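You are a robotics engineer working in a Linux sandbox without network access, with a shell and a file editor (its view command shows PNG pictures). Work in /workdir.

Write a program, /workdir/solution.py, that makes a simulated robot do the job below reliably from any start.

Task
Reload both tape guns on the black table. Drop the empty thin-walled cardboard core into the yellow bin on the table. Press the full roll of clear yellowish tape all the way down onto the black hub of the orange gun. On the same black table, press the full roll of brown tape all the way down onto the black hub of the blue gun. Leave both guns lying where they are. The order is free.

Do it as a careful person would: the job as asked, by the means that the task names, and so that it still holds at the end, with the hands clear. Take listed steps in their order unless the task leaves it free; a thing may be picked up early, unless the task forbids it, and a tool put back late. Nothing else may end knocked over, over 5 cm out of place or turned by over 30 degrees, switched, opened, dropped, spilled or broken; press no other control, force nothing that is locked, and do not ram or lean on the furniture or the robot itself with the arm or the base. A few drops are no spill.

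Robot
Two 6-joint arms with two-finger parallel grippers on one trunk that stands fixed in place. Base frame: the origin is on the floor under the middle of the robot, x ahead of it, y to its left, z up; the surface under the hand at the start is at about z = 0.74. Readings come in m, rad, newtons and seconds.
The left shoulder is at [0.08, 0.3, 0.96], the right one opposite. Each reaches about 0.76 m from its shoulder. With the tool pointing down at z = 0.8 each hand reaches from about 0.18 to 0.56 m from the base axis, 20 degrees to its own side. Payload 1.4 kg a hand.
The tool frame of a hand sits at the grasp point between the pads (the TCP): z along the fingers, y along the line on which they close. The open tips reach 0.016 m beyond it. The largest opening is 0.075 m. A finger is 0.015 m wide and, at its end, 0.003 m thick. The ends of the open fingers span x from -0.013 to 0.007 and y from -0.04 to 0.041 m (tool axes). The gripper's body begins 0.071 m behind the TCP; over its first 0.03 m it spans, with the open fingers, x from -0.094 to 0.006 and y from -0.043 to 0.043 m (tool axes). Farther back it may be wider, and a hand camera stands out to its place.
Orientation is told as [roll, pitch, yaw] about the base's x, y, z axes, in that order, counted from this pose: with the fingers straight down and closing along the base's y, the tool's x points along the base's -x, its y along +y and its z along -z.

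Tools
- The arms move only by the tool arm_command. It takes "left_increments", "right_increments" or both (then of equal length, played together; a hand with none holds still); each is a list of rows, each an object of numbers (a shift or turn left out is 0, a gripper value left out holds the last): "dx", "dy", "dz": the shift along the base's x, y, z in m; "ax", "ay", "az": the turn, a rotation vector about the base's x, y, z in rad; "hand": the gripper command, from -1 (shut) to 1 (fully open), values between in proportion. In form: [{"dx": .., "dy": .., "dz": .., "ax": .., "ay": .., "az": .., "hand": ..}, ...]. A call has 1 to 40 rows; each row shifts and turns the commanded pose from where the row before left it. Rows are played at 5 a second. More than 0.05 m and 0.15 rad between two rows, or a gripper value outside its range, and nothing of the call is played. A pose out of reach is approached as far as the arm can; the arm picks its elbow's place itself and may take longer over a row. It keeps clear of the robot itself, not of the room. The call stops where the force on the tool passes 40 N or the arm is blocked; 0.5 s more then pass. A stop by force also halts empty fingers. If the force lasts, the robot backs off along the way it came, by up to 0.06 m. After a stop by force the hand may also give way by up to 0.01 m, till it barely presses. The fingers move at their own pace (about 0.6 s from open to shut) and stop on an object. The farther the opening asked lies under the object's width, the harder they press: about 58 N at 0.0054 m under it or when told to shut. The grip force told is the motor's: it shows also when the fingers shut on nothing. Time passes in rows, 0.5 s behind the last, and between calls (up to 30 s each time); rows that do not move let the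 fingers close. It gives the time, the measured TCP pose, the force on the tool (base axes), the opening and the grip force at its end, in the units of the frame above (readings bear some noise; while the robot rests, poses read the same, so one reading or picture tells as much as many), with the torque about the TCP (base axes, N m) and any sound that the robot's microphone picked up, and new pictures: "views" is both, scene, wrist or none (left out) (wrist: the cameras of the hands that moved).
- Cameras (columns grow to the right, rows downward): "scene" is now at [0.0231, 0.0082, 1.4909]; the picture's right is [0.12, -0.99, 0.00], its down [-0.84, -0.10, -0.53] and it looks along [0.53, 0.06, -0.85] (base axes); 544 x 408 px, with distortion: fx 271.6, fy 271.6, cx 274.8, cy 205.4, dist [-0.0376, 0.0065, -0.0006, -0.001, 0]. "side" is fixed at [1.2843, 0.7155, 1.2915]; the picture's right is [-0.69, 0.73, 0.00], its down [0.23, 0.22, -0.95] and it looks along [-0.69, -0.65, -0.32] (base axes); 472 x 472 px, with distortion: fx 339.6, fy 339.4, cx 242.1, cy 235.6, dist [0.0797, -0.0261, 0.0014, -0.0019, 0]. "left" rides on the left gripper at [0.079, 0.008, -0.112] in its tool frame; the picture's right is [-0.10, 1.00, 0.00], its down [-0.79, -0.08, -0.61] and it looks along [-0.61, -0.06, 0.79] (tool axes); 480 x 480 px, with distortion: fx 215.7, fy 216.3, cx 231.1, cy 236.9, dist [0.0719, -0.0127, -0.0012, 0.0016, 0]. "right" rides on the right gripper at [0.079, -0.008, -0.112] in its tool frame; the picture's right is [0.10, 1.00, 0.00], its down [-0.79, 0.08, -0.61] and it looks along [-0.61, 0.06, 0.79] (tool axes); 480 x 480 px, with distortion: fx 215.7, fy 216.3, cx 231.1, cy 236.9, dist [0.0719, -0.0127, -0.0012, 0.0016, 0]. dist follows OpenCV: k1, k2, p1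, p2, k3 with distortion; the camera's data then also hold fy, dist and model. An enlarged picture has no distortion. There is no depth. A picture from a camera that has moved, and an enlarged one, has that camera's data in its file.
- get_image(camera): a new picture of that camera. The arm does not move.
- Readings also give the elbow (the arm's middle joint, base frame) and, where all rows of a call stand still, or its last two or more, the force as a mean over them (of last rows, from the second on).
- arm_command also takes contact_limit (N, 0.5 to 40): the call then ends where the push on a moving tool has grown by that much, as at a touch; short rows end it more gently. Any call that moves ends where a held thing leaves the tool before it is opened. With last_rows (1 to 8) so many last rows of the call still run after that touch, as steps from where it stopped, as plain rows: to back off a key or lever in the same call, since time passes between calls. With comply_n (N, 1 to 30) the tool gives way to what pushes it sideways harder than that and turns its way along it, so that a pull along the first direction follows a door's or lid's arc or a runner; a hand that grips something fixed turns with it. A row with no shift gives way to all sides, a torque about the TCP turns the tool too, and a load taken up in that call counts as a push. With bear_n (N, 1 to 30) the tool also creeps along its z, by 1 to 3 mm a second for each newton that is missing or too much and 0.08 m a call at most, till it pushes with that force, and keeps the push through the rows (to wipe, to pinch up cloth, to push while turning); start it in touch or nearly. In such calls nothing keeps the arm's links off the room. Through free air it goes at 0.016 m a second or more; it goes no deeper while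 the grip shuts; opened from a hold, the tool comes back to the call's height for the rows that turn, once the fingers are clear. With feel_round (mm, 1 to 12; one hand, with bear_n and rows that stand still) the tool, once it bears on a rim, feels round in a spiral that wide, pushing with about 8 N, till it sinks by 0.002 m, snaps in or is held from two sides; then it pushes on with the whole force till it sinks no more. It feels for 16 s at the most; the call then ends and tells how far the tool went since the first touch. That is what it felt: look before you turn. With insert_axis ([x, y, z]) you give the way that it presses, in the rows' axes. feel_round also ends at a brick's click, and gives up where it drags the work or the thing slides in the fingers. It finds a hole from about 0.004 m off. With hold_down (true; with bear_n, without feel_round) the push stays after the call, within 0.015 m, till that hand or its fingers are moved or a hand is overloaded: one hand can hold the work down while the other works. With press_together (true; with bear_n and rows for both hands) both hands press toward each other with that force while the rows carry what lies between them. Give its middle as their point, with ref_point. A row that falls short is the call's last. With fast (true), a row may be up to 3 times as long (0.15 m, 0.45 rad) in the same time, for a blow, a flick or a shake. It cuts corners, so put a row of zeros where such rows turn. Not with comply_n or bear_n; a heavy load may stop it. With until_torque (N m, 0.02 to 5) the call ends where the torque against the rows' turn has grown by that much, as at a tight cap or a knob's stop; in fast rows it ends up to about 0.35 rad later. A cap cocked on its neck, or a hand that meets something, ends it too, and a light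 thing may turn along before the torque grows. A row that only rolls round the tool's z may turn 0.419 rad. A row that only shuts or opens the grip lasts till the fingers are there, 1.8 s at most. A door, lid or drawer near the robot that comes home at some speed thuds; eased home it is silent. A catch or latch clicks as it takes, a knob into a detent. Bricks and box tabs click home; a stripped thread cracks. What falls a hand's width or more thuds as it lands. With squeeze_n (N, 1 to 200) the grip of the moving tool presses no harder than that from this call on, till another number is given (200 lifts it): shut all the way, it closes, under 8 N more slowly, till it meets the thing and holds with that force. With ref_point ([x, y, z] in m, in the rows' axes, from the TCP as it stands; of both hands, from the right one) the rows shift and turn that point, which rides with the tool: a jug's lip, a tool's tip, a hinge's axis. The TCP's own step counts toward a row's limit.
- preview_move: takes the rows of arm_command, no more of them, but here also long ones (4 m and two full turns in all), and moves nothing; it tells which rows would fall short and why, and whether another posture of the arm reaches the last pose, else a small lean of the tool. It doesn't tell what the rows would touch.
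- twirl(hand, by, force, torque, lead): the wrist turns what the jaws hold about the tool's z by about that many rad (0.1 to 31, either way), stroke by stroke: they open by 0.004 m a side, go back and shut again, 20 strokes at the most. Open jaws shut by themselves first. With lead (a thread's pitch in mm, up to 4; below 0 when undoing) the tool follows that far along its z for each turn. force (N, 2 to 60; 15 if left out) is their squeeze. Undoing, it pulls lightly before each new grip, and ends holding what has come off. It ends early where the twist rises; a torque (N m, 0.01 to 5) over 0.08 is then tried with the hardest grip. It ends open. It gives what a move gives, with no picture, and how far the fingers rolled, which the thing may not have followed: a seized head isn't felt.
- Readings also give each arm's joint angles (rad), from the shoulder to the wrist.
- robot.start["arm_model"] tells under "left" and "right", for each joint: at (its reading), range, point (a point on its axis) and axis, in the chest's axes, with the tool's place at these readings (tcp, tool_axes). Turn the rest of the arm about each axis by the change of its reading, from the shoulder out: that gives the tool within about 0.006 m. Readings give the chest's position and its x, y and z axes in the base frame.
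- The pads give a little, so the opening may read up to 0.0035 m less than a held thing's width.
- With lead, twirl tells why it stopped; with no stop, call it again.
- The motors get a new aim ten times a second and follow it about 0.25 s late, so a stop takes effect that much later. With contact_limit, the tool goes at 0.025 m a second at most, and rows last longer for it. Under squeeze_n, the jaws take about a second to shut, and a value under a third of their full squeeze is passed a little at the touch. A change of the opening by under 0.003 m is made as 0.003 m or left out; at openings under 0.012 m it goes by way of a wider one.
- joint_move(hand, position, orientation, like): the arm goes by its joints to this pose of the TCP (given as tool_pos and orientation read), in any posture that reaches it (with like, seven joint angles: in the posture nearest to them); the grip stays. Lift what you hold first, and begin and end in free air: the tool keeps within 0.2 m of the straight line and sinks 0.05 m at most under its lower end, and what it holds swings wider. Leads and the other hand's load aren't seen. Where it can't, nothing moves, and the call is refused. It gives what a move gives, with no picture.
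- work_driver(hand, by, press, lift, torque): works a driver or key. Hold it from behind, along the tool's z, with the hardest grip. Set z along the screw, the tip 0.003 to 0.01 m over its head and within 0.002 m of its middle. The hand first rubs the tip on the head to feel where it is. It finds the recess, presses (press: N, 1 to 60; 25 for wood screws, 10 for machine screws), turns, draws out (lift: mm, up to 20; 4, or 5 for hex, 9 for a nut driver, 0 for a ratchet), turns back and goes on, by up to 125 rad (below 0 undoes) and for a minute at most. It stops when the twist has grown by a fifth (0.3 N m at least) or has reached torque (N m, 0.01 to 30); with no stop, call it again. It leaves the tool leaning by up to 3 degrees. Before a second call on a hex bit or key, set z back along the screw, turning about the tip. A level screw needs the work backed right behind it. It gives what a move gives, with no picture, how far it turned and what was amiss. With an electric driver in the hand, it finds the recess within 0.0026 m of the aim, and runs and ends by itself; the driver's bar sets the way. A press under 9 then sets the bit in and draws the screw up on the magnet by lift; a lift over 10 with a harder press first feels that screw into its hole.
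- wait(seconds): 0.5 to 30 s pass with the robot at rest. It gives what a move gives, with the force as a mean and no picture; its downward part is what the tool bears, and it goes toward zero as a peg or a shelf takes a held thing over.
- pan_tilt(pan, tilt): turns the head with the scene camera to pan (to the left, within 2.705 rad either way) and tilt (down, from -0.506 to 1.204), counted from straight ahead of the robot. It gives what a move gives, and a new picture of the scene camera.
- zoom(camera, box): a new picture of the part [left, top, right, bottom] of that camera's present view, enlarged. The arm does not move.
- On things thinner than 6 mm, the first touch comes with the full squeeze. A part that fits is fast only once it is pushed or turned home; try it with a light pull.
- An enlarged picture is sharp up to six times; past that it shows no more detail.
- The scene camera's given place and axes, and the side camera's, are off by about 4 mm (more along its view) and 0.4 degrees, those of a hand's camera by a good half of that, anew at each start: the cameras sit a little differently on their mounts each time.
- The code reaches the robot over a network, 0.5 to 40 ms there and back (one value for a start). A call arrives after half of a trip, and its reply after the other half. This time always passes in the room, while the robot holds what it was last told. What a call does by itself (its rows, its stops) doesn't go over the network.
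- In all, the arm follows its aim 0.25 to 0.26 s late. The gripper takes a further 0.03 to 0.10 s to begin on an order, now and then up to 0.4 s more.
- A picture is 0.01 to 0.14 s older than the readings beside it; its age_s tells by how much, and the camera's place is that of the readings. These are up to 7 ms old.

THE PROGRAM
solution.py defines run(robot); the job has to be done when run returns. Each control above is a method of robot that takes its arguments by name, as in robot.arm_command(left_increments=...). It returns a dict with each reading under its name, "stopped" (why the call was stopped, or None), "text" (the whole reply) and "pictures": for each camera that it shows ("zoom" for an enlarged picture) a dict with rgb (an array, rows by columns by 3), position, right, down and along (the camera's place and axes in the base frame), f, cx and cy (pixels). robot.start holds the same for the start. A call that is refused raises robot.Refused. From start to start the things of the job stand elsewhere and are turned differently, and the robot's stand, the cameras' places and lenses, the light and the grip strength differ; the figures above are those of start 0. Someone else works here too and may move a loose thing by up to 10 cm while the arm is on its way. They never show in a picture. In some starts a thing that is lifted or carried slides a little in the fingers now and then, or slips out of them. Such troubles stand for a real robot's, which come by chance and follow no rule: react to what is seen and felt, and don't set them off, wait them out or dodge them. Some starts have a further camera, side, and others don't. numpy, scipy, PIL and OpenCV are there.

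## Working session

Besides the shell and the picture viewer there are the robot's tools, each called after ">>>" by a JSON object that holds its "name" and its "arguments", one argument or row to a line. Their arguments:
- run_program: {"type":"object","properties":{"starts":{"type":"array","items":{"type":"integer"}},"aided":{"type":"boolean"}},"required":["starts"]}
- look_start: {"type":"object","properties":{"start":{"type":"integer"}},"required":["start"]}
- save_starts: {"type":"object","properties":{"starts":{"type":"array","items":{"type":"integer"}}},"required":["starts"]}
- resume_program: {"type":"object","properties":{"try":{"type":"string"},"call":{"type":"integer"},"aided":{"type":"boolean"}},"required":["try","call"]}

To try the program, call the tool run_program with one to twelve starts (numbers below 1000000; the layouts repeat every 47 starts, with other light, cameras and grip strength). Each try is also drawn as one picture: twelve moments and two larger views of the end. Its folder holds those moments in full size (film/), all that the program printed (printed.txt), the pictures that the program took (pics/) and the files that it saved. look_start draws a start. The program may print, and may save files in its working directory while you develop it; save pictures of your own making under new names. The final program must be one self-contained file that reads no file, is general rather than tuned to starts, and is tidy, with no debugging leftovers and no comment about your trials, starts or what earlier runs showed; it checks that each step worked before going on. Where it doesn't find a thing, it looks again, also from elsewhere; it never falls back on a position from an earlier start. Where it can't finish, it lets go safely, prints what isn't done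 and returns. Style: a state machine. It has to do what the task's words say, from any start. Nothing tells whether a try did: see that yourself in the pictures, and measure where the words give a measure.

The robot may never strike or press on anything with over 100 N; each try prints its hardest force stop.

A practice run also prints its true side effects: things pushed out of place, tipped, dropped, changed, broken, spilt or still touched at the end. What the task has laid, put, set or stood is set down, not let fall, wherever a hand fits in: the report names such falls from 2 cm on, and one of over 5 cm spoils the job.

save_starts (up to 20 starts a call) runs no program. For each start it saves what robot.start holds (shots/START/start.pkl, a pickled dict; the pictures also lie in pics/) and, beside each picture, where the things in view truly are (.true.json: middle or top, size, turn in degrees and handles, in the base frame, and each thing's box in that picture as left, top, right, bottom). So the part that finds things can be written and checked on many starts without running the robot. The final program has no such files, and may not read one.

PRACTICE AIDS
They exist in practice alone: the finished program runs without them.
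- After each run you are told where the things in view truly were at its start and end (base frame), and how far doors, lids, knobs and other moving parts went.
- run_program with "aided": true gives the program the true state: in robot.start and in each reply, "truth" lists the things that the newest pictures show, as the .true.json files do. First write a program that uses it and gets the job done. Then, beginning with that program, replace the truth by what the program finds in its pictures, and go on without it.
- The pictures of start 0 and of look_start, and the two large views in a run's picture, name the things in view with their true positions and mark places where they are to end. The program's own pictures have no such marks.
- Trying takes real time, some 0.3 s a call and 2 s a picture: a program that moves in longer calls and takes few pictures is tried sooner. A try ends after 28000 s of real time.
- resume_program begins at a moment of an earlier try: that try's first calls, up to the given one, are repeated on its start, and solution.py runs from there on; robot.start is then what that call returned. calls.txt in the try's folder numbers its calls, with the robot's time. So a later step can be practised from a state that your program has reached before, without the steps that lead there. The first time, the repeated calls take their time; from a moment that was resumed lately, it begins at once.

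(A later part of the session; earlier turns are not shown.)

```bash
cd /workdir; mkdir -p v; cat > mont.py <<'E'
import sys,cv2,numpy as np
def mont(files,cols,out,scale=1.0,labels=None):
    ims=[cv2.imread(f) if isinstance(f,str) else f for f in files]
    h=max(i.shape[0] for i in ims); w=max(i.shape[1] for i in ims)
    rows=(len(ims)+cols-1)//cols
    M=np.zeros((rows*h,cols*w,3),np.uint8)
    for k,i in enumerate(ims):
        i=i.copy()
        if labels: cv2.putText(i,str(labels[k]),(4,16),0,0.55,(0,255,255),1)
        M[k//cols*h:k//cols*h+i.shape[0],k%cols*w:k%cols*w+i.shape[1]]=i
    if scale!=1: M=cv2.resize(M,None,fx=scale,fy=scale,interpolation=cv2.INTER_CUBIC if scale>1 else cv2.INTER_AREA)
    cv2.imwrite(out,M)
if __name__=='__main__':
    mont(sys.argv[4:],int(sys.argv[1]),sys.argv[2],float(sys.argv[3]),[f.split('/')[-1][:-4] for f in sys.argv[4:]])
E
python3 -c "
from mont import *
S=[0,1,2,4,11,14,7,26,41]
mont([f'shots/{s}/pics/000_scene.png' for s in S],3,'v/a.png',1,S)
"; grep -l 'clear tape end' shots/*/pics/*.true.json | head -50; python3 -c "
import json,glob
for f in sorted(glob.glob('shots/*/pics/*.true.json'))[:400]:
    for t in json.load(open(f))['things']:
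        if 'clear tape' in t['name'] and 'roll' not in t['name']: print(f,t)
" | head -20
```

```text
shots/1/pics/000_left.true.json
shots/1/pics/000_right.true.json
shots/1/pics/000_scene.true.json
shots/1/pics/000_side.true.json
shots/12/pics/000_left.true.json
shots/12/pics/000_right.true.json
shots/12/pics/000_scene.true.json
shots/12/pics/000_side.true.json
shots/20/pics/000_left.true.json
shots/20/pics/000_right.true.json
shots/20/pics/000_scene.true.json
shots/20/pics/000_side.true.json
shots/21/pics/000_left.true.json
shots/21/pics/000_right.true.json
shots/21/pics/000_scene.true.json
shots/21/pics/000_side.true.json
shots/23/pics/000_left.true.json
shots/23/pics/000_right.true.json
shots/23/pics/000_scene.true.json
shots/23/pics/000_side.true.json
shots/24/pics/000_left.true.json
shots/24/pics/000_right.true.json
shots/24/pics/000_scene.true.json
shots/24/pics/000_side.true.json
shots/25/pics/000_left.true.json
shots/25/pics/000_right.true.json
shots/25/pics/000_scene.true.json
shots/25/pics/000_side.true.json
shots/26/pics/000_left.true.json
shots/26/pics/000_right.true.json
shots/26/pics/000_scene.true.json
shots/26/pics/000_side.true.json
shots/27/pics/000_left.true.json
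shots/27/pics/000_right.true.json
shots/27/pics/000_scene.true.json
shots/27/pics/000_side.true.json
shots/28/pics/000_left.true.json
shots/28/pics/000_right.true.json
shots/28/pics/000_scene.true.json
shots/28/pics/000_side.true.json
shots/40/pics/000_left.true.json
shots/40/pics/000_right.true.json
shots/40/pics/000_scene.true.json
shots/40/pics/000_side.true.json
shots/46/pics/000_left.true.json
shots/46/pics/000_right.true.json
shots/46/pics/000_scene.true.json
shots/46/pics/000_side.true.json
shots/5/pics/000_left.true.json
shots/5/pics/000_right.true.json
shots/1/pics/000_left.true.json {'name': 'clear tape end', 'centre': [0.414, -0.317, 0.776], 'handles': [[0.41, -0.317, 0.79]], 'moves': 'turns', 'axis': [0.0, 0.0, -1.0], 'pivot': [0.425, -0.315, 0.776], 'now': 0.0, 'shut_open': [0.0, 140.0]}
shots/1/pics/000_left.true.json {'name': 'sixth clear tape length', 'centre': [0.471, -0.339, 0.776], 'moves': 'turns', 'axis': [0.0, 0.0, -1.0], 'pivot': [0.478, -0.348, 0.776], 'now': 0.0, 'shut_open': [0.0, 140.0]}
shots/1/pics/000_left.true.json {'name': 'fifth clear tape length', 'centre': [0.481, -0.358, 0.776], 'moves': 'turns', 'axis': [0.0, 0.0, -1.0], 'pivot': [0.483, -0.369, 0.776], 'now': -0.0, 'shut_open': [0.0, 140.0]}
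shots/1/pics/000_right.true.json {'name': 'clear tape end', 'centre': [0.414, -0.317, 0.776], 'handles': [[0.41, -0.317, 0.79]], 'moves': 'turns', 'axis': [0.0, 0.0, -1.0], 'pivot': [0.425, -0.315, 0.776], 'now': 0.0, 'shut_open': [0.0, 140.0], 'box': [204, 164, 212, 202]}
shots/1/pics/000_right.true.json {'name': 'sixth clear tape length', 'centre': [0.471, -0.339, 0.776], 'moves': 'turns', 'axis': [0.0, 0.0, -1.0], 'pivot': [0.478, -0.348, 0.776], 'now': 0.0, 'shut_open': [0.0, 140.0]}
shots/1/pics/000_right.true.json {'name': 'fifth clear tape length', 'centre': [0.481, -0.358, 0.776], 'moves': 'turns', 'axis': [0.0, 0.0, -1.0], 'pivot': [0.483, -0.369, 0.776], 'now': -0.0, 'shut_open': [0.0, 140.0]}
shots/1/pics/000_scene.true.json {'name': 'clear tape end', 'centre': [0.414, -0.317, 0.776], 'handles': [[0.41, -0.317, 0.79]], 'moves': 'turns', 'axis': [0.0, 0.0, -1.0], 'pivot': [0.425, -0.315, 0.776], 'now': 0.0, 'shut_open': [0.0, 140.0]}
shots/1/pics/000_scene.true.json {'name': 'sixth clear tape length', 'centre': [0.471, -0.339, 0.776], 'moves': 'turns', 'axis': [0.0, 0.0, -1.0], 'pivot': [0.478, -0.348, 0.776], 'now': 0.0, 'shut_open': [0.0, 140.0]}
shots/1/pics/000_scene.true.json {'name': 'fifth clear tape length', 'centre': [0.481, -0.358, 0.776], 'moves': 'turns', 'axis': [0.0, 0.0, -1.0], 'pivot': [0.483, -0.369, 0.776], 'now': -0.0, 'shut_open': [0.0, 140.0]}
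shots/1/pics/000_side.true.json {'name': 'clear tape end', 'centre': [0.414, -0.317, 0.776], 'handles': [[0.41, -0.317, 0.79]], 'moves': 'turns', 'axis': [0.0, 0.0, -1.0], 'pivot': [0.425, -0.315, 0.776], 'now': 0.0, 'shut_open': [0.0, 140.0]}
shots/1/pics/000_side.true.json {'name': 'sixth clear tape length', 'centre': [0.471, -0.339, 0.776], 'moves': 'turns', 'axis': [0.0, 0.0, -1.0], 'pivot': [0.478, -0.348, 0.776], 'now': 0.0, 'shut_open': [0.0, 140.0], 'box': [180, 253, 188, 272]}
shots/1/pics/000_side.true.json {'name': 'fifth clear tape length', 'centre': [0.481, -0.358, 0.776], 'moves': 'turns', 'axis': [0.0, 0.0, -1.0], 'pivot': [0.483, -0.369, 0.776], 'now': -0.0, 'shut_open': [0.0, 140.0], 'box': [172, 254, 181, 273]}
shots/10/pics/000_left.true.json {'name': 'first clear tape length', 'centre': [0.398, -0.314, 0.776], 'moves': 'turns', 'axis': [0.0, 0.0, -1.0], 'pivot': [0.394, -0.304, 0.776], 'now': -0.0, 'shut_open': [0.0, 140.0]}
shots/10/pics/000_left.true.json {'name': 'second clear tape length', 'centre': [0.411, -0.332, 0.776], 'moves': 'turns', 'axis': [0.0, 0.0, -1.0], 'pivot': [0.403, -0.324, 0.776], 'now': -0.0, 'shut_open': [0.0, 140.0]}
shots/10/pics/000_right.true.json {'name': 'first clear tape length', 'centre': [0.398, -0.314, 0.776], 'moves': 'turns', 'axis': [0.0, 0.0, -1.0], 'pivot': [0.394, -0.304, 0.776], 'now': -0.0, 'shut_open': [0.0, 140.0], 'box': [211, 157, 233, 188]}
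shots/10/pics/000_right.true.json {'name': 'second clear tape length', 'centre': [0.411, -0.332, 0.776], 'moves': 'turns', 'axis': [0.0, 0.0, -1.0], 'pivot': [0.403, -0.324, 0.776], 'now': -0.0, 'shut_open': [0.0, 140.0], 'box': [195, 165, 215, 201]}
shots/10/pics/000_scene.true.json {'name': 'first clear tape length', 'centre': [0.398, -0.314, 0.776], 'moves': 'turns', 'axis': [0.0, 0.0, -1.0], 'pivot': [0.394, -0.304, 0.776], 'now': -0.0, 'shut_open': [0.0, 140.0]}
shots/10/pics/000_scene.true.json {'name': 'second clear tape length', 'centre': [0.411, -0.332, 0.776], 'moves': 'turns', 'axis': [0.0, 0.0, -1.0], 'pivot': [0.403, -0.324, 0.776], 'now': -0.0, 'shut_open': [0.0, 140.0]}
shots/10/pics/000_side.true.json {'name': 'first clear tape length', 'centre': [0.398, -0.314, 0.776], 'moves': 'turns', 'axis': [0.0, 0.0, -1.0], 'pivot': [0.394, -0.304, 0.776], 'now': -0.0, 'shut_open': [0.0, 140.0]}
shots/10/pics/000_side.true.json {'name': 'second clear tape length', 'centre': [0.411, -0.332, 0.776], 'moves': 'turns', 'axis': [0.0, 0.0, -1.0], 'pivot': [0.403, -0.324, 0.776], 'now': -0.0, 'shut_open': [0.0, 140.0]}Traceback (most recent call last):
  File "<string>", line 5, in <module>
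    if 'clear tape' in t['name'] and 'roll' not in t['name']: print(f,t)
                                                              ~~~~~^^^^^
BrokenPipeError: [Errno 32] Broken pipe
```

View /workdir/v/a.png

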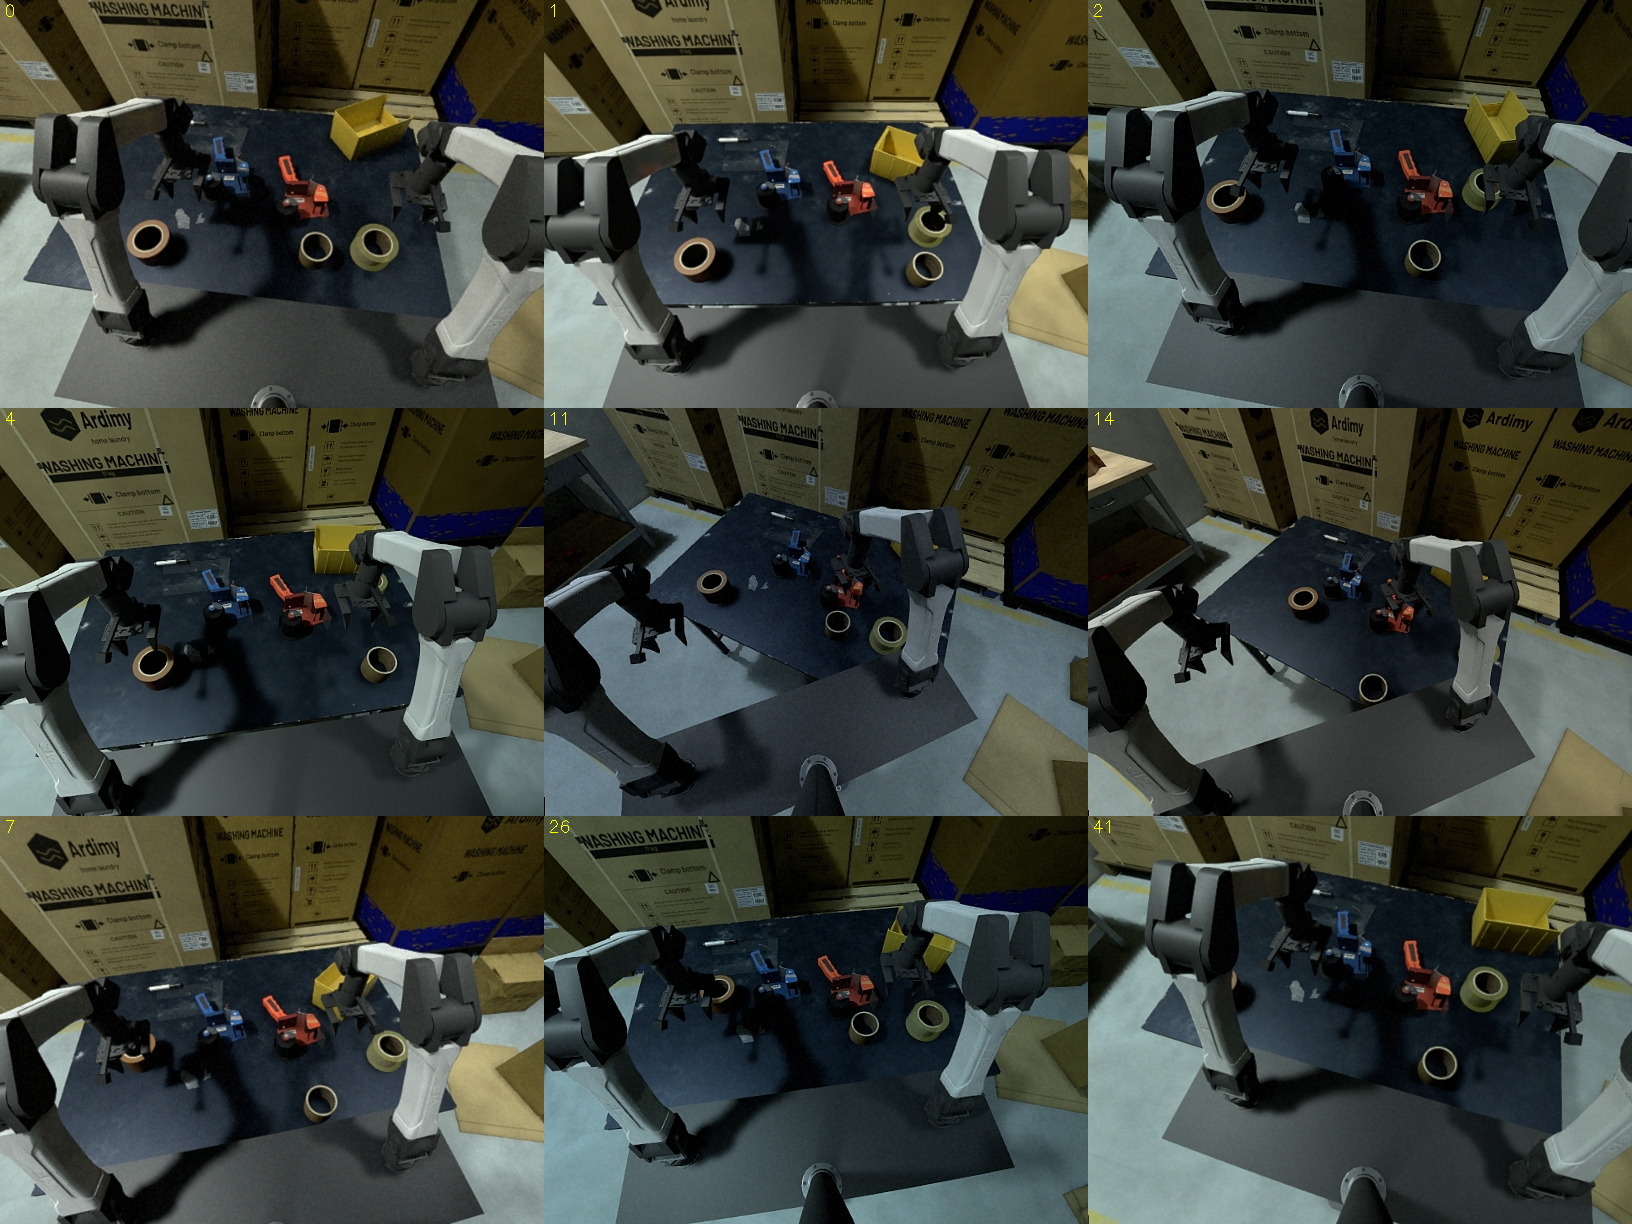

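```bash
cd /workdir; cat > solution.py <<'E'
import numpy as np, cv2, pickle
def proj(pic,P):
    d=np.array(P)-pic['position']
    z=d@pic['along']
    return np.array([pic['cx']+pic['f']*(d@pic['right'])/z, pic['cy']+pic['f']*(d@pic['down'])/z])
def run(robot):
    print([m for m in dir(robot) if not m.startswith('_')])
    s=robot.start
    T={t['name']:t for t in s['truth']}
    print(type(s['truth']), list(T))
    r=robot.arm_command(left_increments=[dict(dx=-0.02,dy=0.03,dz=0.02)]*5,right_increments=[dict(dx=-0.02,dy=-0.03,dz=0.02)]*5,views='scene')
    print(r['text']); print(list(r.keys()))
    pic=r['pictures']['scene']
    for P,w in [((0.447,0.022,0.78),36),((0.51,0.27,0.78),36),((0.49,-0.02,0.78),60),((0.56,0.23,0.78),60),((0.326,-0.071,0.78),36),((0.357,-0.237,0.78),36),((0.294,0.394,0.78),36),((0.828,-0.247,0.8),60)]:
        u=proj(pic,P)
        z=robot.zoom(camera='scene',box=[int(u[0]-w),int(u[1]-w),int(u[0]+w),int(u[1]+w)])
        print({k:(v.shape if k=='rgb' else v) for k,v in z['pictures']['zoom'].items()})
    print(z['text'])
    pic=s['pictures']['side']
    for P,w in [((0.447,0.022,0.78),36),((0.51,0.27,0.78),36),((0.828,-0.247,0.8),60)]:
        u=proj(pic,P)
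        z=robot.zoom(camera='side',box=[int(u[0]-w),int(u[1]-w),int(u[0]+w),int(u[1]+w)])
    # hand camera over the blue hub
    r=robot.arm_command(left_increments=[dict(dx=0.023,dy=-0.018,dz=-0.002)]*10,views='wrist')
    print(r['text'])
    pic=r['pictures']['left']
    u=proj(pic,(0.51,0.27,0.8)); w=80
    z=robot.zoom(camera='left',box=[int(u[0]-w),int(u[1]-w),int(u[0]+w),int(u[1]+w)])
    r=robot.arm_command(left_increments=[dict(dx=0.006,dy=0,dz=-0.004)]*10,views='wrist')
    pic=r['pictures']['left']
    u=proj(pic,(0.51,0.27,0.8)); w=90
    z=robot.zoom(camera='left',box=[int(u[0]-w),max(0,int(u[1]-w)),int(u[0]+w),int(u[1]+w)])
    print(r['text'])
E
```

```text
(no output)
```

>>> {"name": "run_program", "arguments": {
  "starts": [0],
  "aided": true
}}

```text
start 0: the program ran to its end; ended at 5 s after 16 calls; force stops 0; side effects: none; picture: runs/004_start0/film.png
truly, at the start (base frame, m): empty tape core middle [0.326, -0.071, 0.776], turned 119.0 degrees; parts bin middle [0.828, -0.247, 0.802], turned 33.0 degrees; clear tape roll middle [0.357, -0.237, 0.776], turned -28.0 degrees; orange tape gun hub top [0.447, 0.022, 0.746], turned -90.0 degrees; brown tape stock roll middle [0.294, 0.394, 0.776], turned 152.0 degrees; blue tape gun hub top [0.51, 0.27, 0.747], turned -90.0 degrees; blue gun brake knob middle [0.51, 0.27, 0.823], turned to 0.0 degrees (shut 0.0, open 180.0); blue gun hub middle [0.51, 0.27, 0.777], turned to -0.1 degrees (shut 0.0, open 360.0); blue gun hub spring middle [0.528, 0.301, 0.778], slid to -0.0 (shut 0.0, open 0.004); blue gun wiper middle [0.509, 0.152, 0.782], turned to -0.0 degrees (shut -20.0, open 50.0); orange gun wiper middle [0.446, -0.096, 0.782], turned to 0.0 degrees (shut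 -20.0, open 50.0); blue gun roller middle [0.574, 0.172, 0.782], turned to 1.9 degrees (shut 0.0, open 360.0); blue gun tape guide middle [0.601, 0.19, 0.786], turned to -0.2 degrees (shut 0.0, open 38.0); blue tape gun middle [0.6, 0.232, 0.782], turned -90.0 degrees; orange gun roller middle [0.511, -0.076, 0.782], turned to -0.0 degrees (shut 0.0, open 360.0); orange gun hub spring middle [0.465, 0.053, 0.778], slid to -0.0 (shut 0.0, open 0.004)
truly, at the end (base frame, m): empty tape core middle [0.326, -0.071, 0.776], turned 119.0 degrees; parts bin middle [0.828, -0.247, 0.802], turned 33.0 degrees; clear tape roll middle [0.357, -0.237, 0.776], turned -28.0 degrees; orange tape gun hub top [0.447, 0.022, 0.746], turned -90.0 degrees; brown tape stock roll middle [0.294, 0.394, 0.776], turned 152.0 degrees; blue tape gun hub top [0.51, 0.27, 0.747], turned -90.0 degrees; blue gun brake knob middle [0.51, 0.27, 0.823], turned to 0.0 degrees (shut 0.0, open 180.0); blue gun hub spring middle [0.528, 0.301, 0.778], slid to -0.0 (shut 0.0, open 0.004); blue gun hub middle [0.51, 0.27, 0.777], turned to -0.1 degrees (shut 0.0, open 360.0); blue tape gun middle [0.6, 0.232, 0.782], turned -90.0 degrees; blue gun wiper middle [0.509, 0.152, 0.782], turned to -0.0 degrees (shut -20.0, open 50.0); blue gun tape guide middle [0.601, 0.19, 0.786], turned to -0.2 degrees (shut 0.0, open 38.0); blue gun roller middle [0.574, 0.172, 0.782], turned to 1.9 degrees (shut 0.0, open 360.0); orange gun hub spring middle [0.465, 0.053, 0.778], slid to -0.0 (shut 0.0, open 0.004); orange gun brake knob middle [0.447, 0.022, 0.823], turned to 0.0 degrees (shut 0.0, open 180.0); orange gun hub middle [0.447, 0.021, 0.777], turned to -0.0 degrees (shut 0.0, open 360.0)
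truly, parts that move: blue gun brake knob turns from 0 (shut) to 180 (open) degrees: 0 at the start, 0 to 0 on the way, 0 at the end; blue gun hub turns from 0 (shut) to 360 (open) degrees: -0.1 at the start, -0.1 to -0.1 on the way, -0.1 at the end; blue gun hub spring slides from 0 (shut) to 4 (open) mm: -0 at the start, -0 to -0 on the way, -0 at the end; blue gun wiper turns from -20 (shut) to 50 (open) degrees: -0 at the start, -0 to -0 on the way, -0 at the end; orange gun wiper turns from -20 (shut) to 50 (open) degrees: 0 at the start, 0 to 0 on the way, 0 at the end; blue gun roller turns from 0 (shut) to 360 (open) degrees: 1.9 at the start, 1.9 to 1.9 on the way, 1.9 at the end; blue gun tape guide turns from 0 (shut) to 38 (open) degrees: -0.2 at the start, -0.2 to -0.2 on the way, -0.2 at the end; orange gun roller turns from 0 (shut) to 360 (open) degrees: -0 at the start, -0 to -0 on the way, -0 at the end
ray([0.0231, 0.0082, 1.4909]), 'right': array([ 0.1184, -0.993 ,  0.    ]), 'down': array([-0.8417, -0.1004, -0.5305]), 'along': array([ 0.5268,  0.0628, -0.8477]), 'f': 1520.6, 'cx': 977.7, 'cy': -14.9, 'age_s': 0.04, 'rgb': (410, 544, 3)}
{'position': array([0.0231, 0.0082, 1.4909]), 'right': array([ 0.1184, -0.993 ,  0.    ]), 'down': array([-0.8417, -0.1004, -0.5305]), 'along': array([ 0.5268,  0.0628, -0.8477]), 'f': 905.0, 'cx': -51.2, 'cy': 470.7, 'age_s': 0.05, 'rgb': (410, 544, 3)}
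3.33 times; it has an f, cx and cy of its own
time_s: 3.8
left_tool_pos: [0.4642, 0.3223, 0.9717]
left_orientation: [-0.004, -0.039, -0.008]
left_wrist_force: [0.6, 0.3, 0.4]
left_wrist_torque: [0.0, -0.12, -0.04]
left_finger_gap: 0.0751
left_grasp_force: 0.0
left_joint angles: [-0.051, 0.717, 0.0, 0.876, 1.511, 1.566, -0.061]
left_elbow: [0.2529, 0.31, 1.159]
left hand out of reach, approached as far as the arm can: row 8 (row 8: joint 4 at its end (1 is at the shoulder); short by 0.03 m and 0.0 rad)
right_tool_pos: [0.2983, -0.4502, 0.9806]
right_orientation: [-0.007, 0.01, 0.007]
right_wrist_force: [0.3, 0.8, -2.4]
right_wrist_torque: [-0.07, -0.03, -0.03]
right_finger_gap: 0.0751
right_grasp_force: 0.2
right_joint angles: [-0.483, 0.187, 0.0, 1.62, 1.342, 1.581, -0.489]
right_elbow: [0.1209, -0.3319, 1.2191]
left joints allow a turn about the tool's z of: [2.094, -2.094]
chest position: [-0.0001, -0.0, 0.9599]
chest axes: [[1.0, 0.0, 0.0], [0.0, 1.0, 0.0], [0.0, 0.0, 1.0]]
head pan, tilt: [0.119, 1.012]
time_s: 5.1
left_tool_pos: [0.4824, 0.3235, 0.9595]
left_orientation: [-0.003, -0.054, -0.009]
left_wrist_force: [-0.8, 0.7, -0.6]
left_wrist_torque: [0.03, -0.18, 0.01]
left_finger_gap: 0.0751
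left_grasp_force: 0.0
left_joint angles: [-0.051, 0.794, 0.0, 0.791, 1.504, 1.564, -0.059]
left_elbow: [0.2681, 0.311, 1.1449]
left hand out of reach, approached as far as the arm can: row 4 (row 4: joint 4 at its end (1 is at the shoulder); short by 0.008 m and 0.0 rad)
right_tool_pos: [0.2984, -0.4502, 0.9806]
right_orientation: [-0.007, 0.01, 0.007]
right_wrist_force: [0.6, 0.6, -1.3]
right_wrist_torque: [-0.09, 0.01, -0.02]
right_finger_gap: 0.0751
right_grasp_force: 0.0
right_joint angles: [-0.483, 0.187, 0.0, 1.62, 1.342, 1.581, -0.489]
right_elbow: [0.1209, -0.3319, 1.2191]
left joints allow a turn about the tool's z of: [2.094, -2.094]
chest position: [-0.0001, -0.0, 0.9599]
chest axes: [[1.0, 0.0, 0.0], [0.0, 1.0, 0.0], [0.0, 0.0, 1.0]]
head pan, tilt: [0.119, 1.012]
```

```bash
cd /workdir; ls -R runs/004_start0; head -c 2500 runs/004_start0/printed.txt; cat runs/004_start0/calls.txt; cd runs/004_start0/pics; python3 /workdir/mont.py 3 /workdir/v/a.png 1 $(ls *zoom.png | head -9)
```

```text
runs/004_start0:
calls.txt
film
film.png
pics
printed.txt
solution.py

runs/004_start0/film:
00_0s.png
01_0s.png
02_0s.png
03_2s.png
04_2s.png
05_2s.png
06_2s.png
07_2s.png
08_2s.png
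09_5s.png
10_5s.png
11_5s.png

runs/004_start0/pics:
000_left.json
000_left.png
000_right.json
000_right.png
000_scene.json
000_scene.png
000_side.json
000_side.png
001_scene.json
001_scene.png
002_zoom.json
002_zoom.png
003_zoom.json
003_zoom.png
004_zoom.json
004_zoom.png
005_zoom.json
005_zoom.png
006_zoom.json
006_zoom.png
007_zoom.json
007_zoom.png
008_zoom.json
008_zoom.png
009_zoom.json
009_zoom.png
010_zoom.json
010_zoom.png
011_zoom.json
011_zoom.png
012_zoom.json
012_zoom.png
013_left.json
013_left.png
014_zoom.json
014_zoom.png
015_left.json
015_left.png
016_zoom.json
016_zoom.png
['Refused', 'start']
<class 'list'> ['empty tape core', 'parts bin', 'clear tape roll', 'orange tape gun hub', 'brown tape stock roll', 'blue tape gun hub', 'blue gun brake knob', 'blue gun hub', 'blue gun hub spring', 'blue gun wiper', 'orange gun wiper', 'blue gun roller', 'blue gun tape guide', 'blue tape gun', 'orange gun roller', 'orange gun hub spring']
time_s: 1.6
left_tool_pos: [0.3009, 0.4484, 0.9786]
left_orientation: [-0.007, 0.012, -0.005]
left_wrist_force: [-1.3, -0.9, -3.0]
left_wrist_torque: [0.08, -0.02, 0.07]
left_finger_gap: 0.0751
left_grasp_force: 0.1
left_joint angles: [-0.48, 0.199, 0.0, 1.614, 1.342, 1.571, -0.485]
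left_elbow: [0.1241, 0.3332, 1.2191]
right_tool_pos: [0.2982, -0.45, 0.9804]
right_orientation: [-0.005, 0.012, 0.007]
right_wrist_force: [-2.6, 2.6, -3.0]
right_wrist_torque: [-0.06, -0.05, -0.08]
right_finger_gap: 0.0751
right_grasp_force: 0.1
right_joint angles: [-0.483, 0.188, 0.0, 1.62, 1.342, 1.581, -0.489]
right_elbow: [0.1209, -0.3319, 1.2191]
left joints allow a turn about the tool's z of: [1.571, -2.618]
right joints allow a turn about the tool's z of: [2.618, -1.571]
chest position: [-0.0001, -0.0, 0.9599]
chest axes: [[1.0, 0.0, 0.0], [0.0, 1.0, 0.0], [0.0, 0.0, 1.0]]
head pan, tilt: [0.119, 1.012]
['stopped', 'text', 'time_s', 'left_tool_pos', 'left_orientation', 'left_wrist_force', 'left_wrist_torque', 'left_finger_gap', 'left_grasp_force', 'left_joint angles', 'left_elbow', 'right_tool_pos', 'right_orientation', 'right_wrist_force', 'right_wrist_torque', 'right_finger_gap', 'right_grasp_force', 'right_joint angles', 'right_elbow', "left joints allow a turn about the tool's z of", "right joints allow a turn about the tool's z of", 'chest position', 'chest axes', 'head pan, tilt', 'truth', 'pictures']
{'position': array([0.0231, 0.0082, 1.4909]), 'right': array([ 0.1184, -0.993 ,  0.    ]), 'down': array([-0.8417, -0.1004, -0.5305]), 'along': array([ 0.5268,  0.0628, -0.8477]), 'f': 1542.2, 'cx': 208.1, 'cy': 172.9, 'age_s': 0.037, 'rgb': (410, 544, 3)}
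{'position': array([0.0231, 0.0082, 1.4909]), 'right': array([ 0.1184, -0.993 ,  0.    ]), 'down': array([-0.8417, -0.1004, -0.5305]), 'along': array([ 0.5268,  0.0628, -0.8477]), 'f': 1536.7, 'cx': 628.5, 'cy': 309.4, 'age_s': 0.047, 'rgb': (410, 544, 3)}
{'position': array([0.0231, 0.0082, 1.4909]), 'right': array([ 0.1184, -0.993 ,  0.    ]), 'down': array([-0.8417, -0.1004, -0.5305]), 'along': array([ 0.5268,  0.0628, -0.8477]), 'f': 921.6, 'cx': 182.1, 'cy1 1.6 s arm_command
2 1.6 s zoom
3 1.6 s zoom
4 1.6 s zoom
5 1.6 s zoom
6 1.6 s zoom
7 1.6 s zoom
8 1.6 s zoom
9 1.6 s zoom
10 1.6 s zoom
11 1.7 s zoom
12 1.7 s zoom
13 3.8 s arm_command
14 3.8 s zoom
15 5.1 s arm_command
16 5.1 s zoom
```

View /workdir/v/a.png

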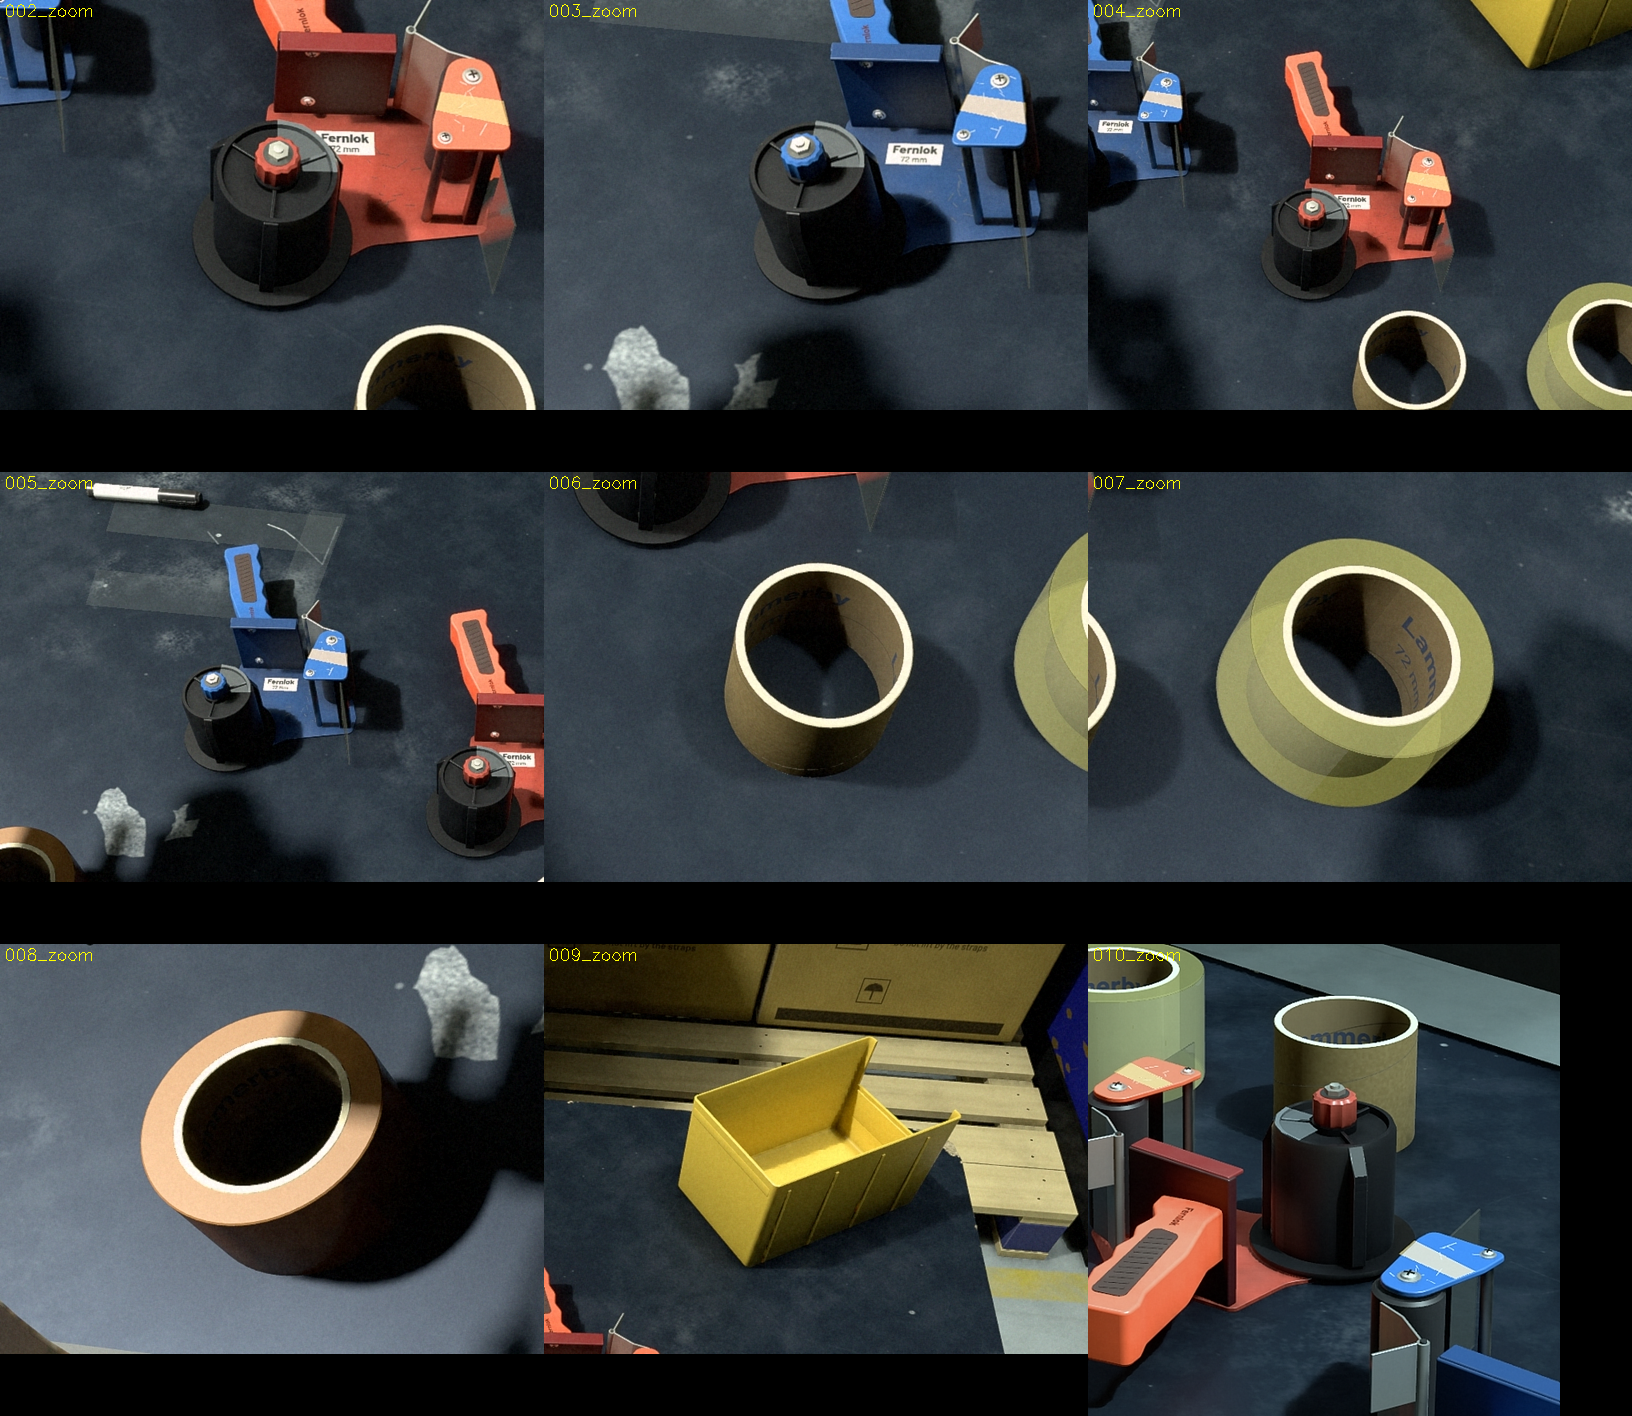

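```bash
cd /workdir/runs/004_start0/pics; python3 /workdir/mont.py 3 /workdir/v/a.png 1 011_zoom.png 012_zoom.png 013_left.png 014_zoom.png 015_left.png 016_zoom.png; cat 014_zoom.json; cat 013_left.json
```

```text
{"position": [0.3809, 0.3311, 1.0805], "right": [0.1064, 0.9944, -0.0], "down": [0.7621, -0.0815, 0.6424], "along": [0.6387, -0.0683, -0.7664], "f": 655.7, "cx": 341.2, "cy": 403.7, "age_s": 0.051}{"position": [0.3809, 0.3311, 1.0805], "right": [0.1064, 0.9944, -0.0], "down": [0.7621, -0.0815, 0.6424], "along": [0.6387, -0.0683, -0.7664], "f": 215.7, "cx": 231.1, "cy": 236.9, "fy": 216.3, "dist": [0.0719, -0.0127, -0.0012, 0.0016, 0], "model": "radial", "age_s": 0.051}
```

View /workdir/v/a.png

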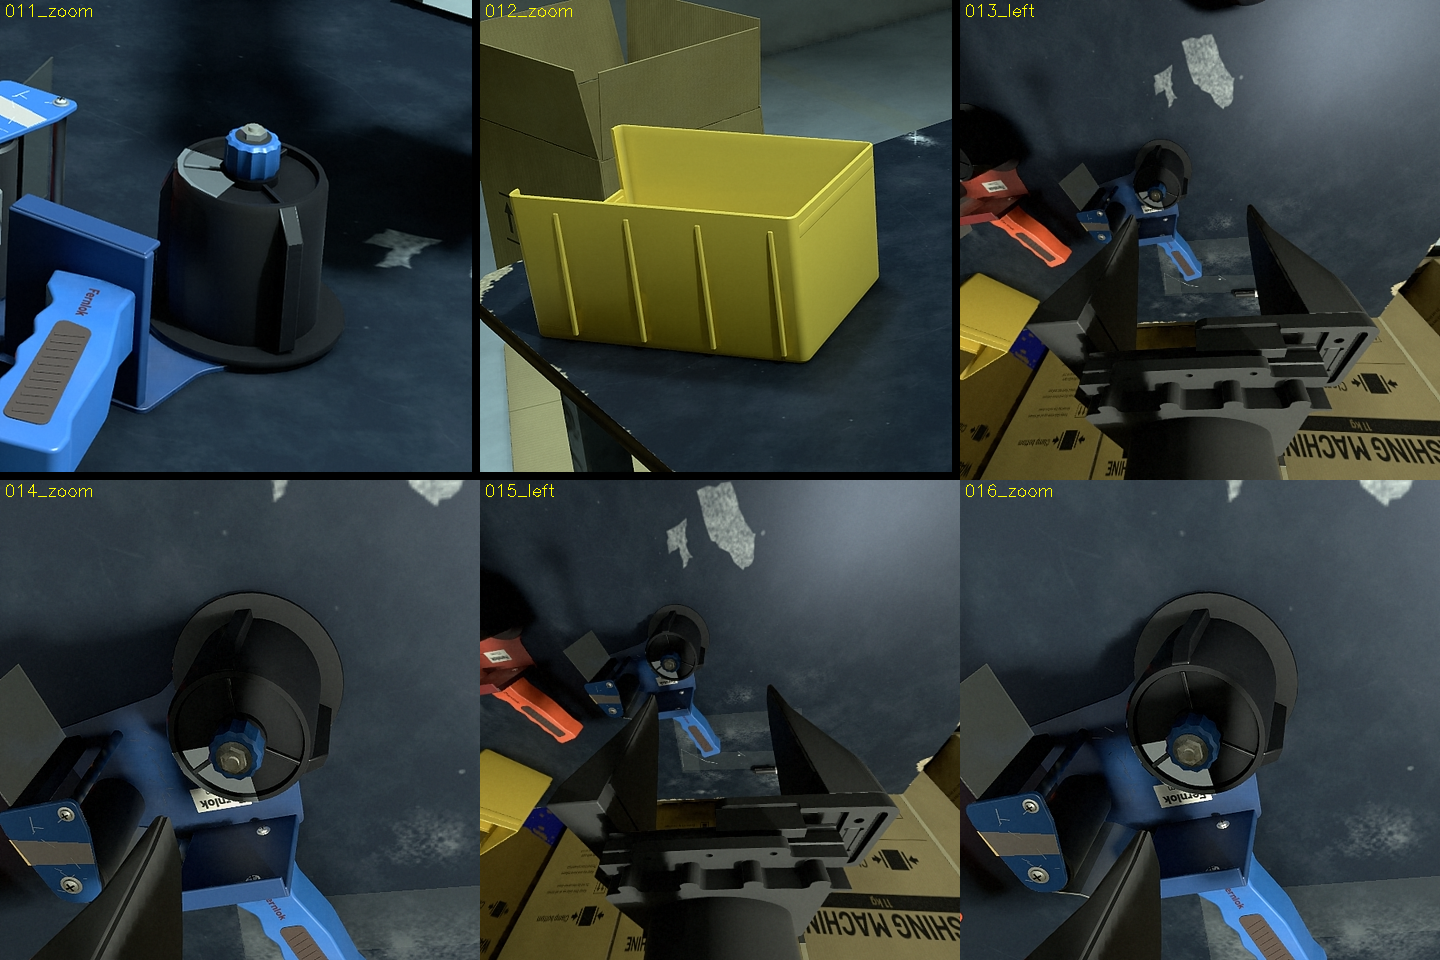

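```bash
cd /workdir; cat > kin.py <<'E'
import numpy as np, pickle
from scipy.spatial.transform import Rotation as Rot
R0=np.diag([-1.,1,-1])
def rv(v): return Rot.from_rotvec(v).as_matrix()
class Arm:
    def __init__(s,m,chest=(0,0,0.96)):
        k=[0,1,3,4,5,6]
        s.at=np.array(m['at'])[k]; s.rng=np.array(m['range'])[k]
        s.p=np.array(m['point'])[k]+chest; s.a=np.array(m['axis'])[k]; s.a/=np.linalg.norm(s.a,axis=1)[:,None]
        s.tcp=np.array(m['tcp'])+chest; s.R=Rot.from_matrix(np.array(m['tool_axes']).T).as_matrix()
    def fk(s,q,jac=False):
        R=np.eye(3);t=np.zeros(3);A=[];P=[]
        for i in range(6):
            a=R@s.a[i];p=R@s.p[i]+t;A.append(a);P.append(p)
            Q=rv(a*(q[i]-s.at[i]));R=Q@R;t=Q@(t-p)+p
        x=R@s.tcp+t
        if jac:
            A=np.array(A);P=np.array(P)
            return x,R@s.R,np.vstack([np.cross(A,x-P).T,A.T]),P
        return x,R@s.R
    def ik(s,x,R,q=None,n=60):
        q=s.at.copy() if q is None else q.copy()
        for _ in range(n):
            p,Q,J,_P=s.fk(q,True)
            e=np.r_[x-p,0.2*Rot.from_matrix(R@Q.T).as_rotvec()]
            if np.linalg.norm(e)<1e-4: return q,True
            J=J*np.array([1,1,1,.2,.2,.2])[:,None]
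            d=J.T@np.linalg.solve(J@J.T+1e-5*np.eye(6),e)
            d*=min(1,0.4/abs(d).max())
            q=np.clip(q+d,s.rng[:,0],s.rng[:,1])
            q[2]=max(q[2],0.26)
        return q,False
def tool(psi,th):
    return rv([0,0,psi])@rv([0,-th,0])@R0
if __name__=='__main__':
    st=pickle.load(open('shots/0/start.pkl','rb'))
    A=Arm(st['arm_model']['left'])
    for q in ([-0.48, 0.199, 1.614, 1.342, 1.571, -0.485],[-0.051, 0.717, 0.876, 1.511, 1.566, -0.061]):
        x,R=A.fk(np.array(q)); print(x,Rot.from_matrix(R@R0).as_euler('xyz'))
    print(tool(0,0.5)[:,2])
    for z in (0.80,0.92):
      print('z',z)
      for th in (-45,-30,0,15,30,45,60):
        out=[]
        for psi in (-120,-90,-60,-30,0,30,60,90,120):
            R=tool(np.radians(psi),np.radians(th)); ok=[]
            q=None
            for r in np.arange(0.16,0.85,0.02):
                c=np.array([0.06+r,0.3,z]); x=c+0.048*R[:,1]
                q1,good=A.ik(x,R,q,30)
                if good: q=q1
                if good and q1[2]>0.5 and (q1>A.rng[:,0]+.05).all() and (q1<A.rng[:,1]-.05).all(): ok.append(r)
            out.append('%.2f-%.2f'%(min(ok),max(ok)) if ok else '    -    ')
        print('%4d'%th,*out)
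E
time python3 kin.py
```

```text
[0.30091883 0.4485827  0.9785875 ] [-0.0059746   0.01197516 -0.00514389]
[0.46430417 0.32252688 0.97179392] [-0.00240462 -0.03784185 -0.01014929]
[ 0.47942554  0.         -0.87758256]
z 0.8
 -45 0.16-0.56 0.16-0.44 0.16-0.32 0.16-0.26 0.16-0.24 0.16-0.28 0.16-0.36 0.16-0.52 0.16-0.62
 -30 0.16-0.54 0.16-0.44 0.16-0.38 0.16-0.32 0.16-0.32 0.16-0.36 0.16-0.44 0.16-0.54 0.16-0.64
   0 0.16-0.50 0.16-0.46 0.16-0.46 0.16-0.46 0.16-0.46 0.16-0.50 0.16-0.54 0.16-0.56 0.16-0.22
  15 0.16-0.18 0.16-0.46 0.16-0.48 0.16-0.50 0.16-0.54 0.16-0.56 0.16-0.56 0.16-0.56     -    
  30     -     0.16-0.46 0.16-0.50 0.16-0.56 0.16-0.60 0.20-0.62 0.16-0.60 0.16-0.56     -    
  45     -     0.22-0.46 0.16-0.54 0.16-0.62 0.24-0.66 0.26-0.66 0.16-0.62 0.32-0.54     -    
  60     -         -     0.16-0.56 0.16-0.66 0.30-0.70 0.32-0.72 0.20-0.66     -         -    
z 0.92
 -45 0.16-0.54 0.16-0.38 0.16-0.20     -         -         -     0.16-0.22 0.16-0.48 0.16-0.62
 -30 0.16-0.52 0.16-0.40 0.16-0.28 0.16-0.22 0.16-0.20 0.16-0.24 0.16-0.34 0.16-0.50 0.16-0.60
   0 0.16-0.44 0.16-0.42 0.16-0.40 0.16-0.40 0.16-0.42 0.16-0.46 0.16-0.48 0.16-0.52 0.16-0.22
  15 0.16-0.18 0.16-0.42 0.16-0.44 0.16-0.48 0.16-0.50 0.16-0.52 0.16-0.54 0.16-0.52     -    
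  30     -     0.16-0.40 0.16-0.48 0.16-0.52 0.16-0.56 0.16-0.58 0.16-0.56 0.16-0.50     -    
  45     -     0.22-0.38 0.16-0.50 0.16-0.58 0.16-0.64 0.16-0.64 0.16-0.60 0.32-0.46     -    
  60     -         -     0.16-0.54 0.16-0.64 0.16-0.70 0.16-0.70 0.20-0.64     -         -    
real	0m13.771s
user	0m13.798s
sys	0m0.068s
```

```bash
cd /workdir; cat > exp_head.py <<'E'
import numpy as np, cv2, pickle
from scipy.spatial.transform import Rotation as Rot
R0=np.diag([-1.,1,-1])
def rv(v): return Rot.from_rotvec(v).as_matrix()
def tool(psi,th): return rv([0,0,np.radians(psi)])@rv([0,-np.radians(th),0])@R0
def proj(pic,P):
    d=np.array(P)-pic['position']
    z=d@pic['along']
    return np.array([pic['cx']+pic['f']*(d@pic['right'])/z, pic['cy']+pic['f']*(d@pic['down'])/z])
class Bot:
    def __init__(s,robot):
        s.robot=robot; s.r=robot.start; s.log=[]; s.n=0
        s.cmd={h:s.pose(h) for h in ('left','right')}
        s.log.append(('start',{},s.strip(s.r)))
    def strip(s,r):
        return {k:v for k,v in r.items() if k!='pictures'}
    def call(s,name,**k):
        r=getattr(s.robot,name)(**k); s.n+=1
        s.log.append((name,k,s.strip(r)))
        pickle.dump(s.log,open('log.pkl','wb'))
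        if 'left_tool_pos' in r: s.r=r
        return r
    def pose(s,h):
        return np.array(s.r[h+'_tool_pos']),Rot.from_euler('xyz',s.r[h+'_orientation']).as_matrix()@R0
    def zoom(s,cam,pic,P,w):
        u=proj(pic,P); H,W=pic['rgb'].shape[:2]; h=w*H/W
        u=np.clip(u,[w,h],[W-w,H-h])
        return s.call('zoom',camera=cam,box=[int(u[0]-w),int(u[1]-h),int(u[0]+w),int(u[1]+h)])
    def move(s,h,p,R=None,step=0.03,hand=None,hold=1,**k):
        p0,Rc=s.cmd[h]; p=np.array(p,float); R=Rc if R is None else R
        d=p-p0; w=Rot.from_matrix(R@Rc.T).as_rotvec()
        n=max(1,int(np.ceil(max(np.linalg.norm(d)/step,np.linalg.norm(w)/0.12))))
        row=dict(zip(('dx','dy','dz','ax','ay','az'),map(float,np.r_[d,w]/n)))
        if hand is not None: row['hand']=hand
        r=s.call('arm_command',**{h+'_increments':[row]*n+[{}]*hold},**k)
        s.cmd[h]=(p,R)
        x,Q=s.pose(h)
        print(s.n,h,'cmd',np.round(p,4),'err mm',np.round((x-p)*1e3,1),'deg',np.round(np.degrees(Rot.from_matrix(Q@R.T).as_rotvec()),2),'F',r[h+'_wrist_force'],'T',r[h+'_wrist_torque'],'gap',r[h+'_finger_gap'],r[h+'_grasp_force'],r['stopped'])
        extra=[l for l in r['text'].split('\n') if not l.split(':')[0] in r]
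        if extra: print('   ',extra)
        return r
E
cat exp_head.py > solution.py; cat >> solution.py <<'E'
def run(robot):
    b=Bot(robot); side=robot.start['pictures']['side']
    b.move('left',(0.3,0.5,0.95))
    for i in range(2): b.move('right',b.cmd['right'][0])
    for p,psi,th in [((0.36,-0.16,0.90),0,0),((0.42,-0.16,0.90),0,0),((0.36,-0.16,0.90),0,0),((0.36,-0.2,0.90),0,0),((0.36,-0.16,0.90),0,0),((0.36,-0.12,0.90),0,0),((0.36,-0.16,0.90),0,0),
                     ((0.36,-0.16,0.90),30,0),((0.36,-0.16,0.90),0,0),((0.36,-0.16,0.90),-30,0),((0.36,-0.16,0.90),0,0),((0.36,-0.16,0.96),0,0),((0.36,-0.16,0.90),0,0),
                     ((0.33,-0.16,0.90),0,20),((0.28,-0.16,0.90),0,35),((0.33,-0.12,0.90),50,20),((0.36,-0.15,0.90),90,0),((0.36,-0.2,0.90),-60,0),((0.36,-0.16,0.90),0,0)]:
        r=b.move('right',p,tool(psi,th),views='wrist')
        if (psi,th) in ((0,35),(90,0),(-60,0)): b.zoom('side',side,np.array(p)+[0,0,0.07],50)
E
```

```text
(no output)
```

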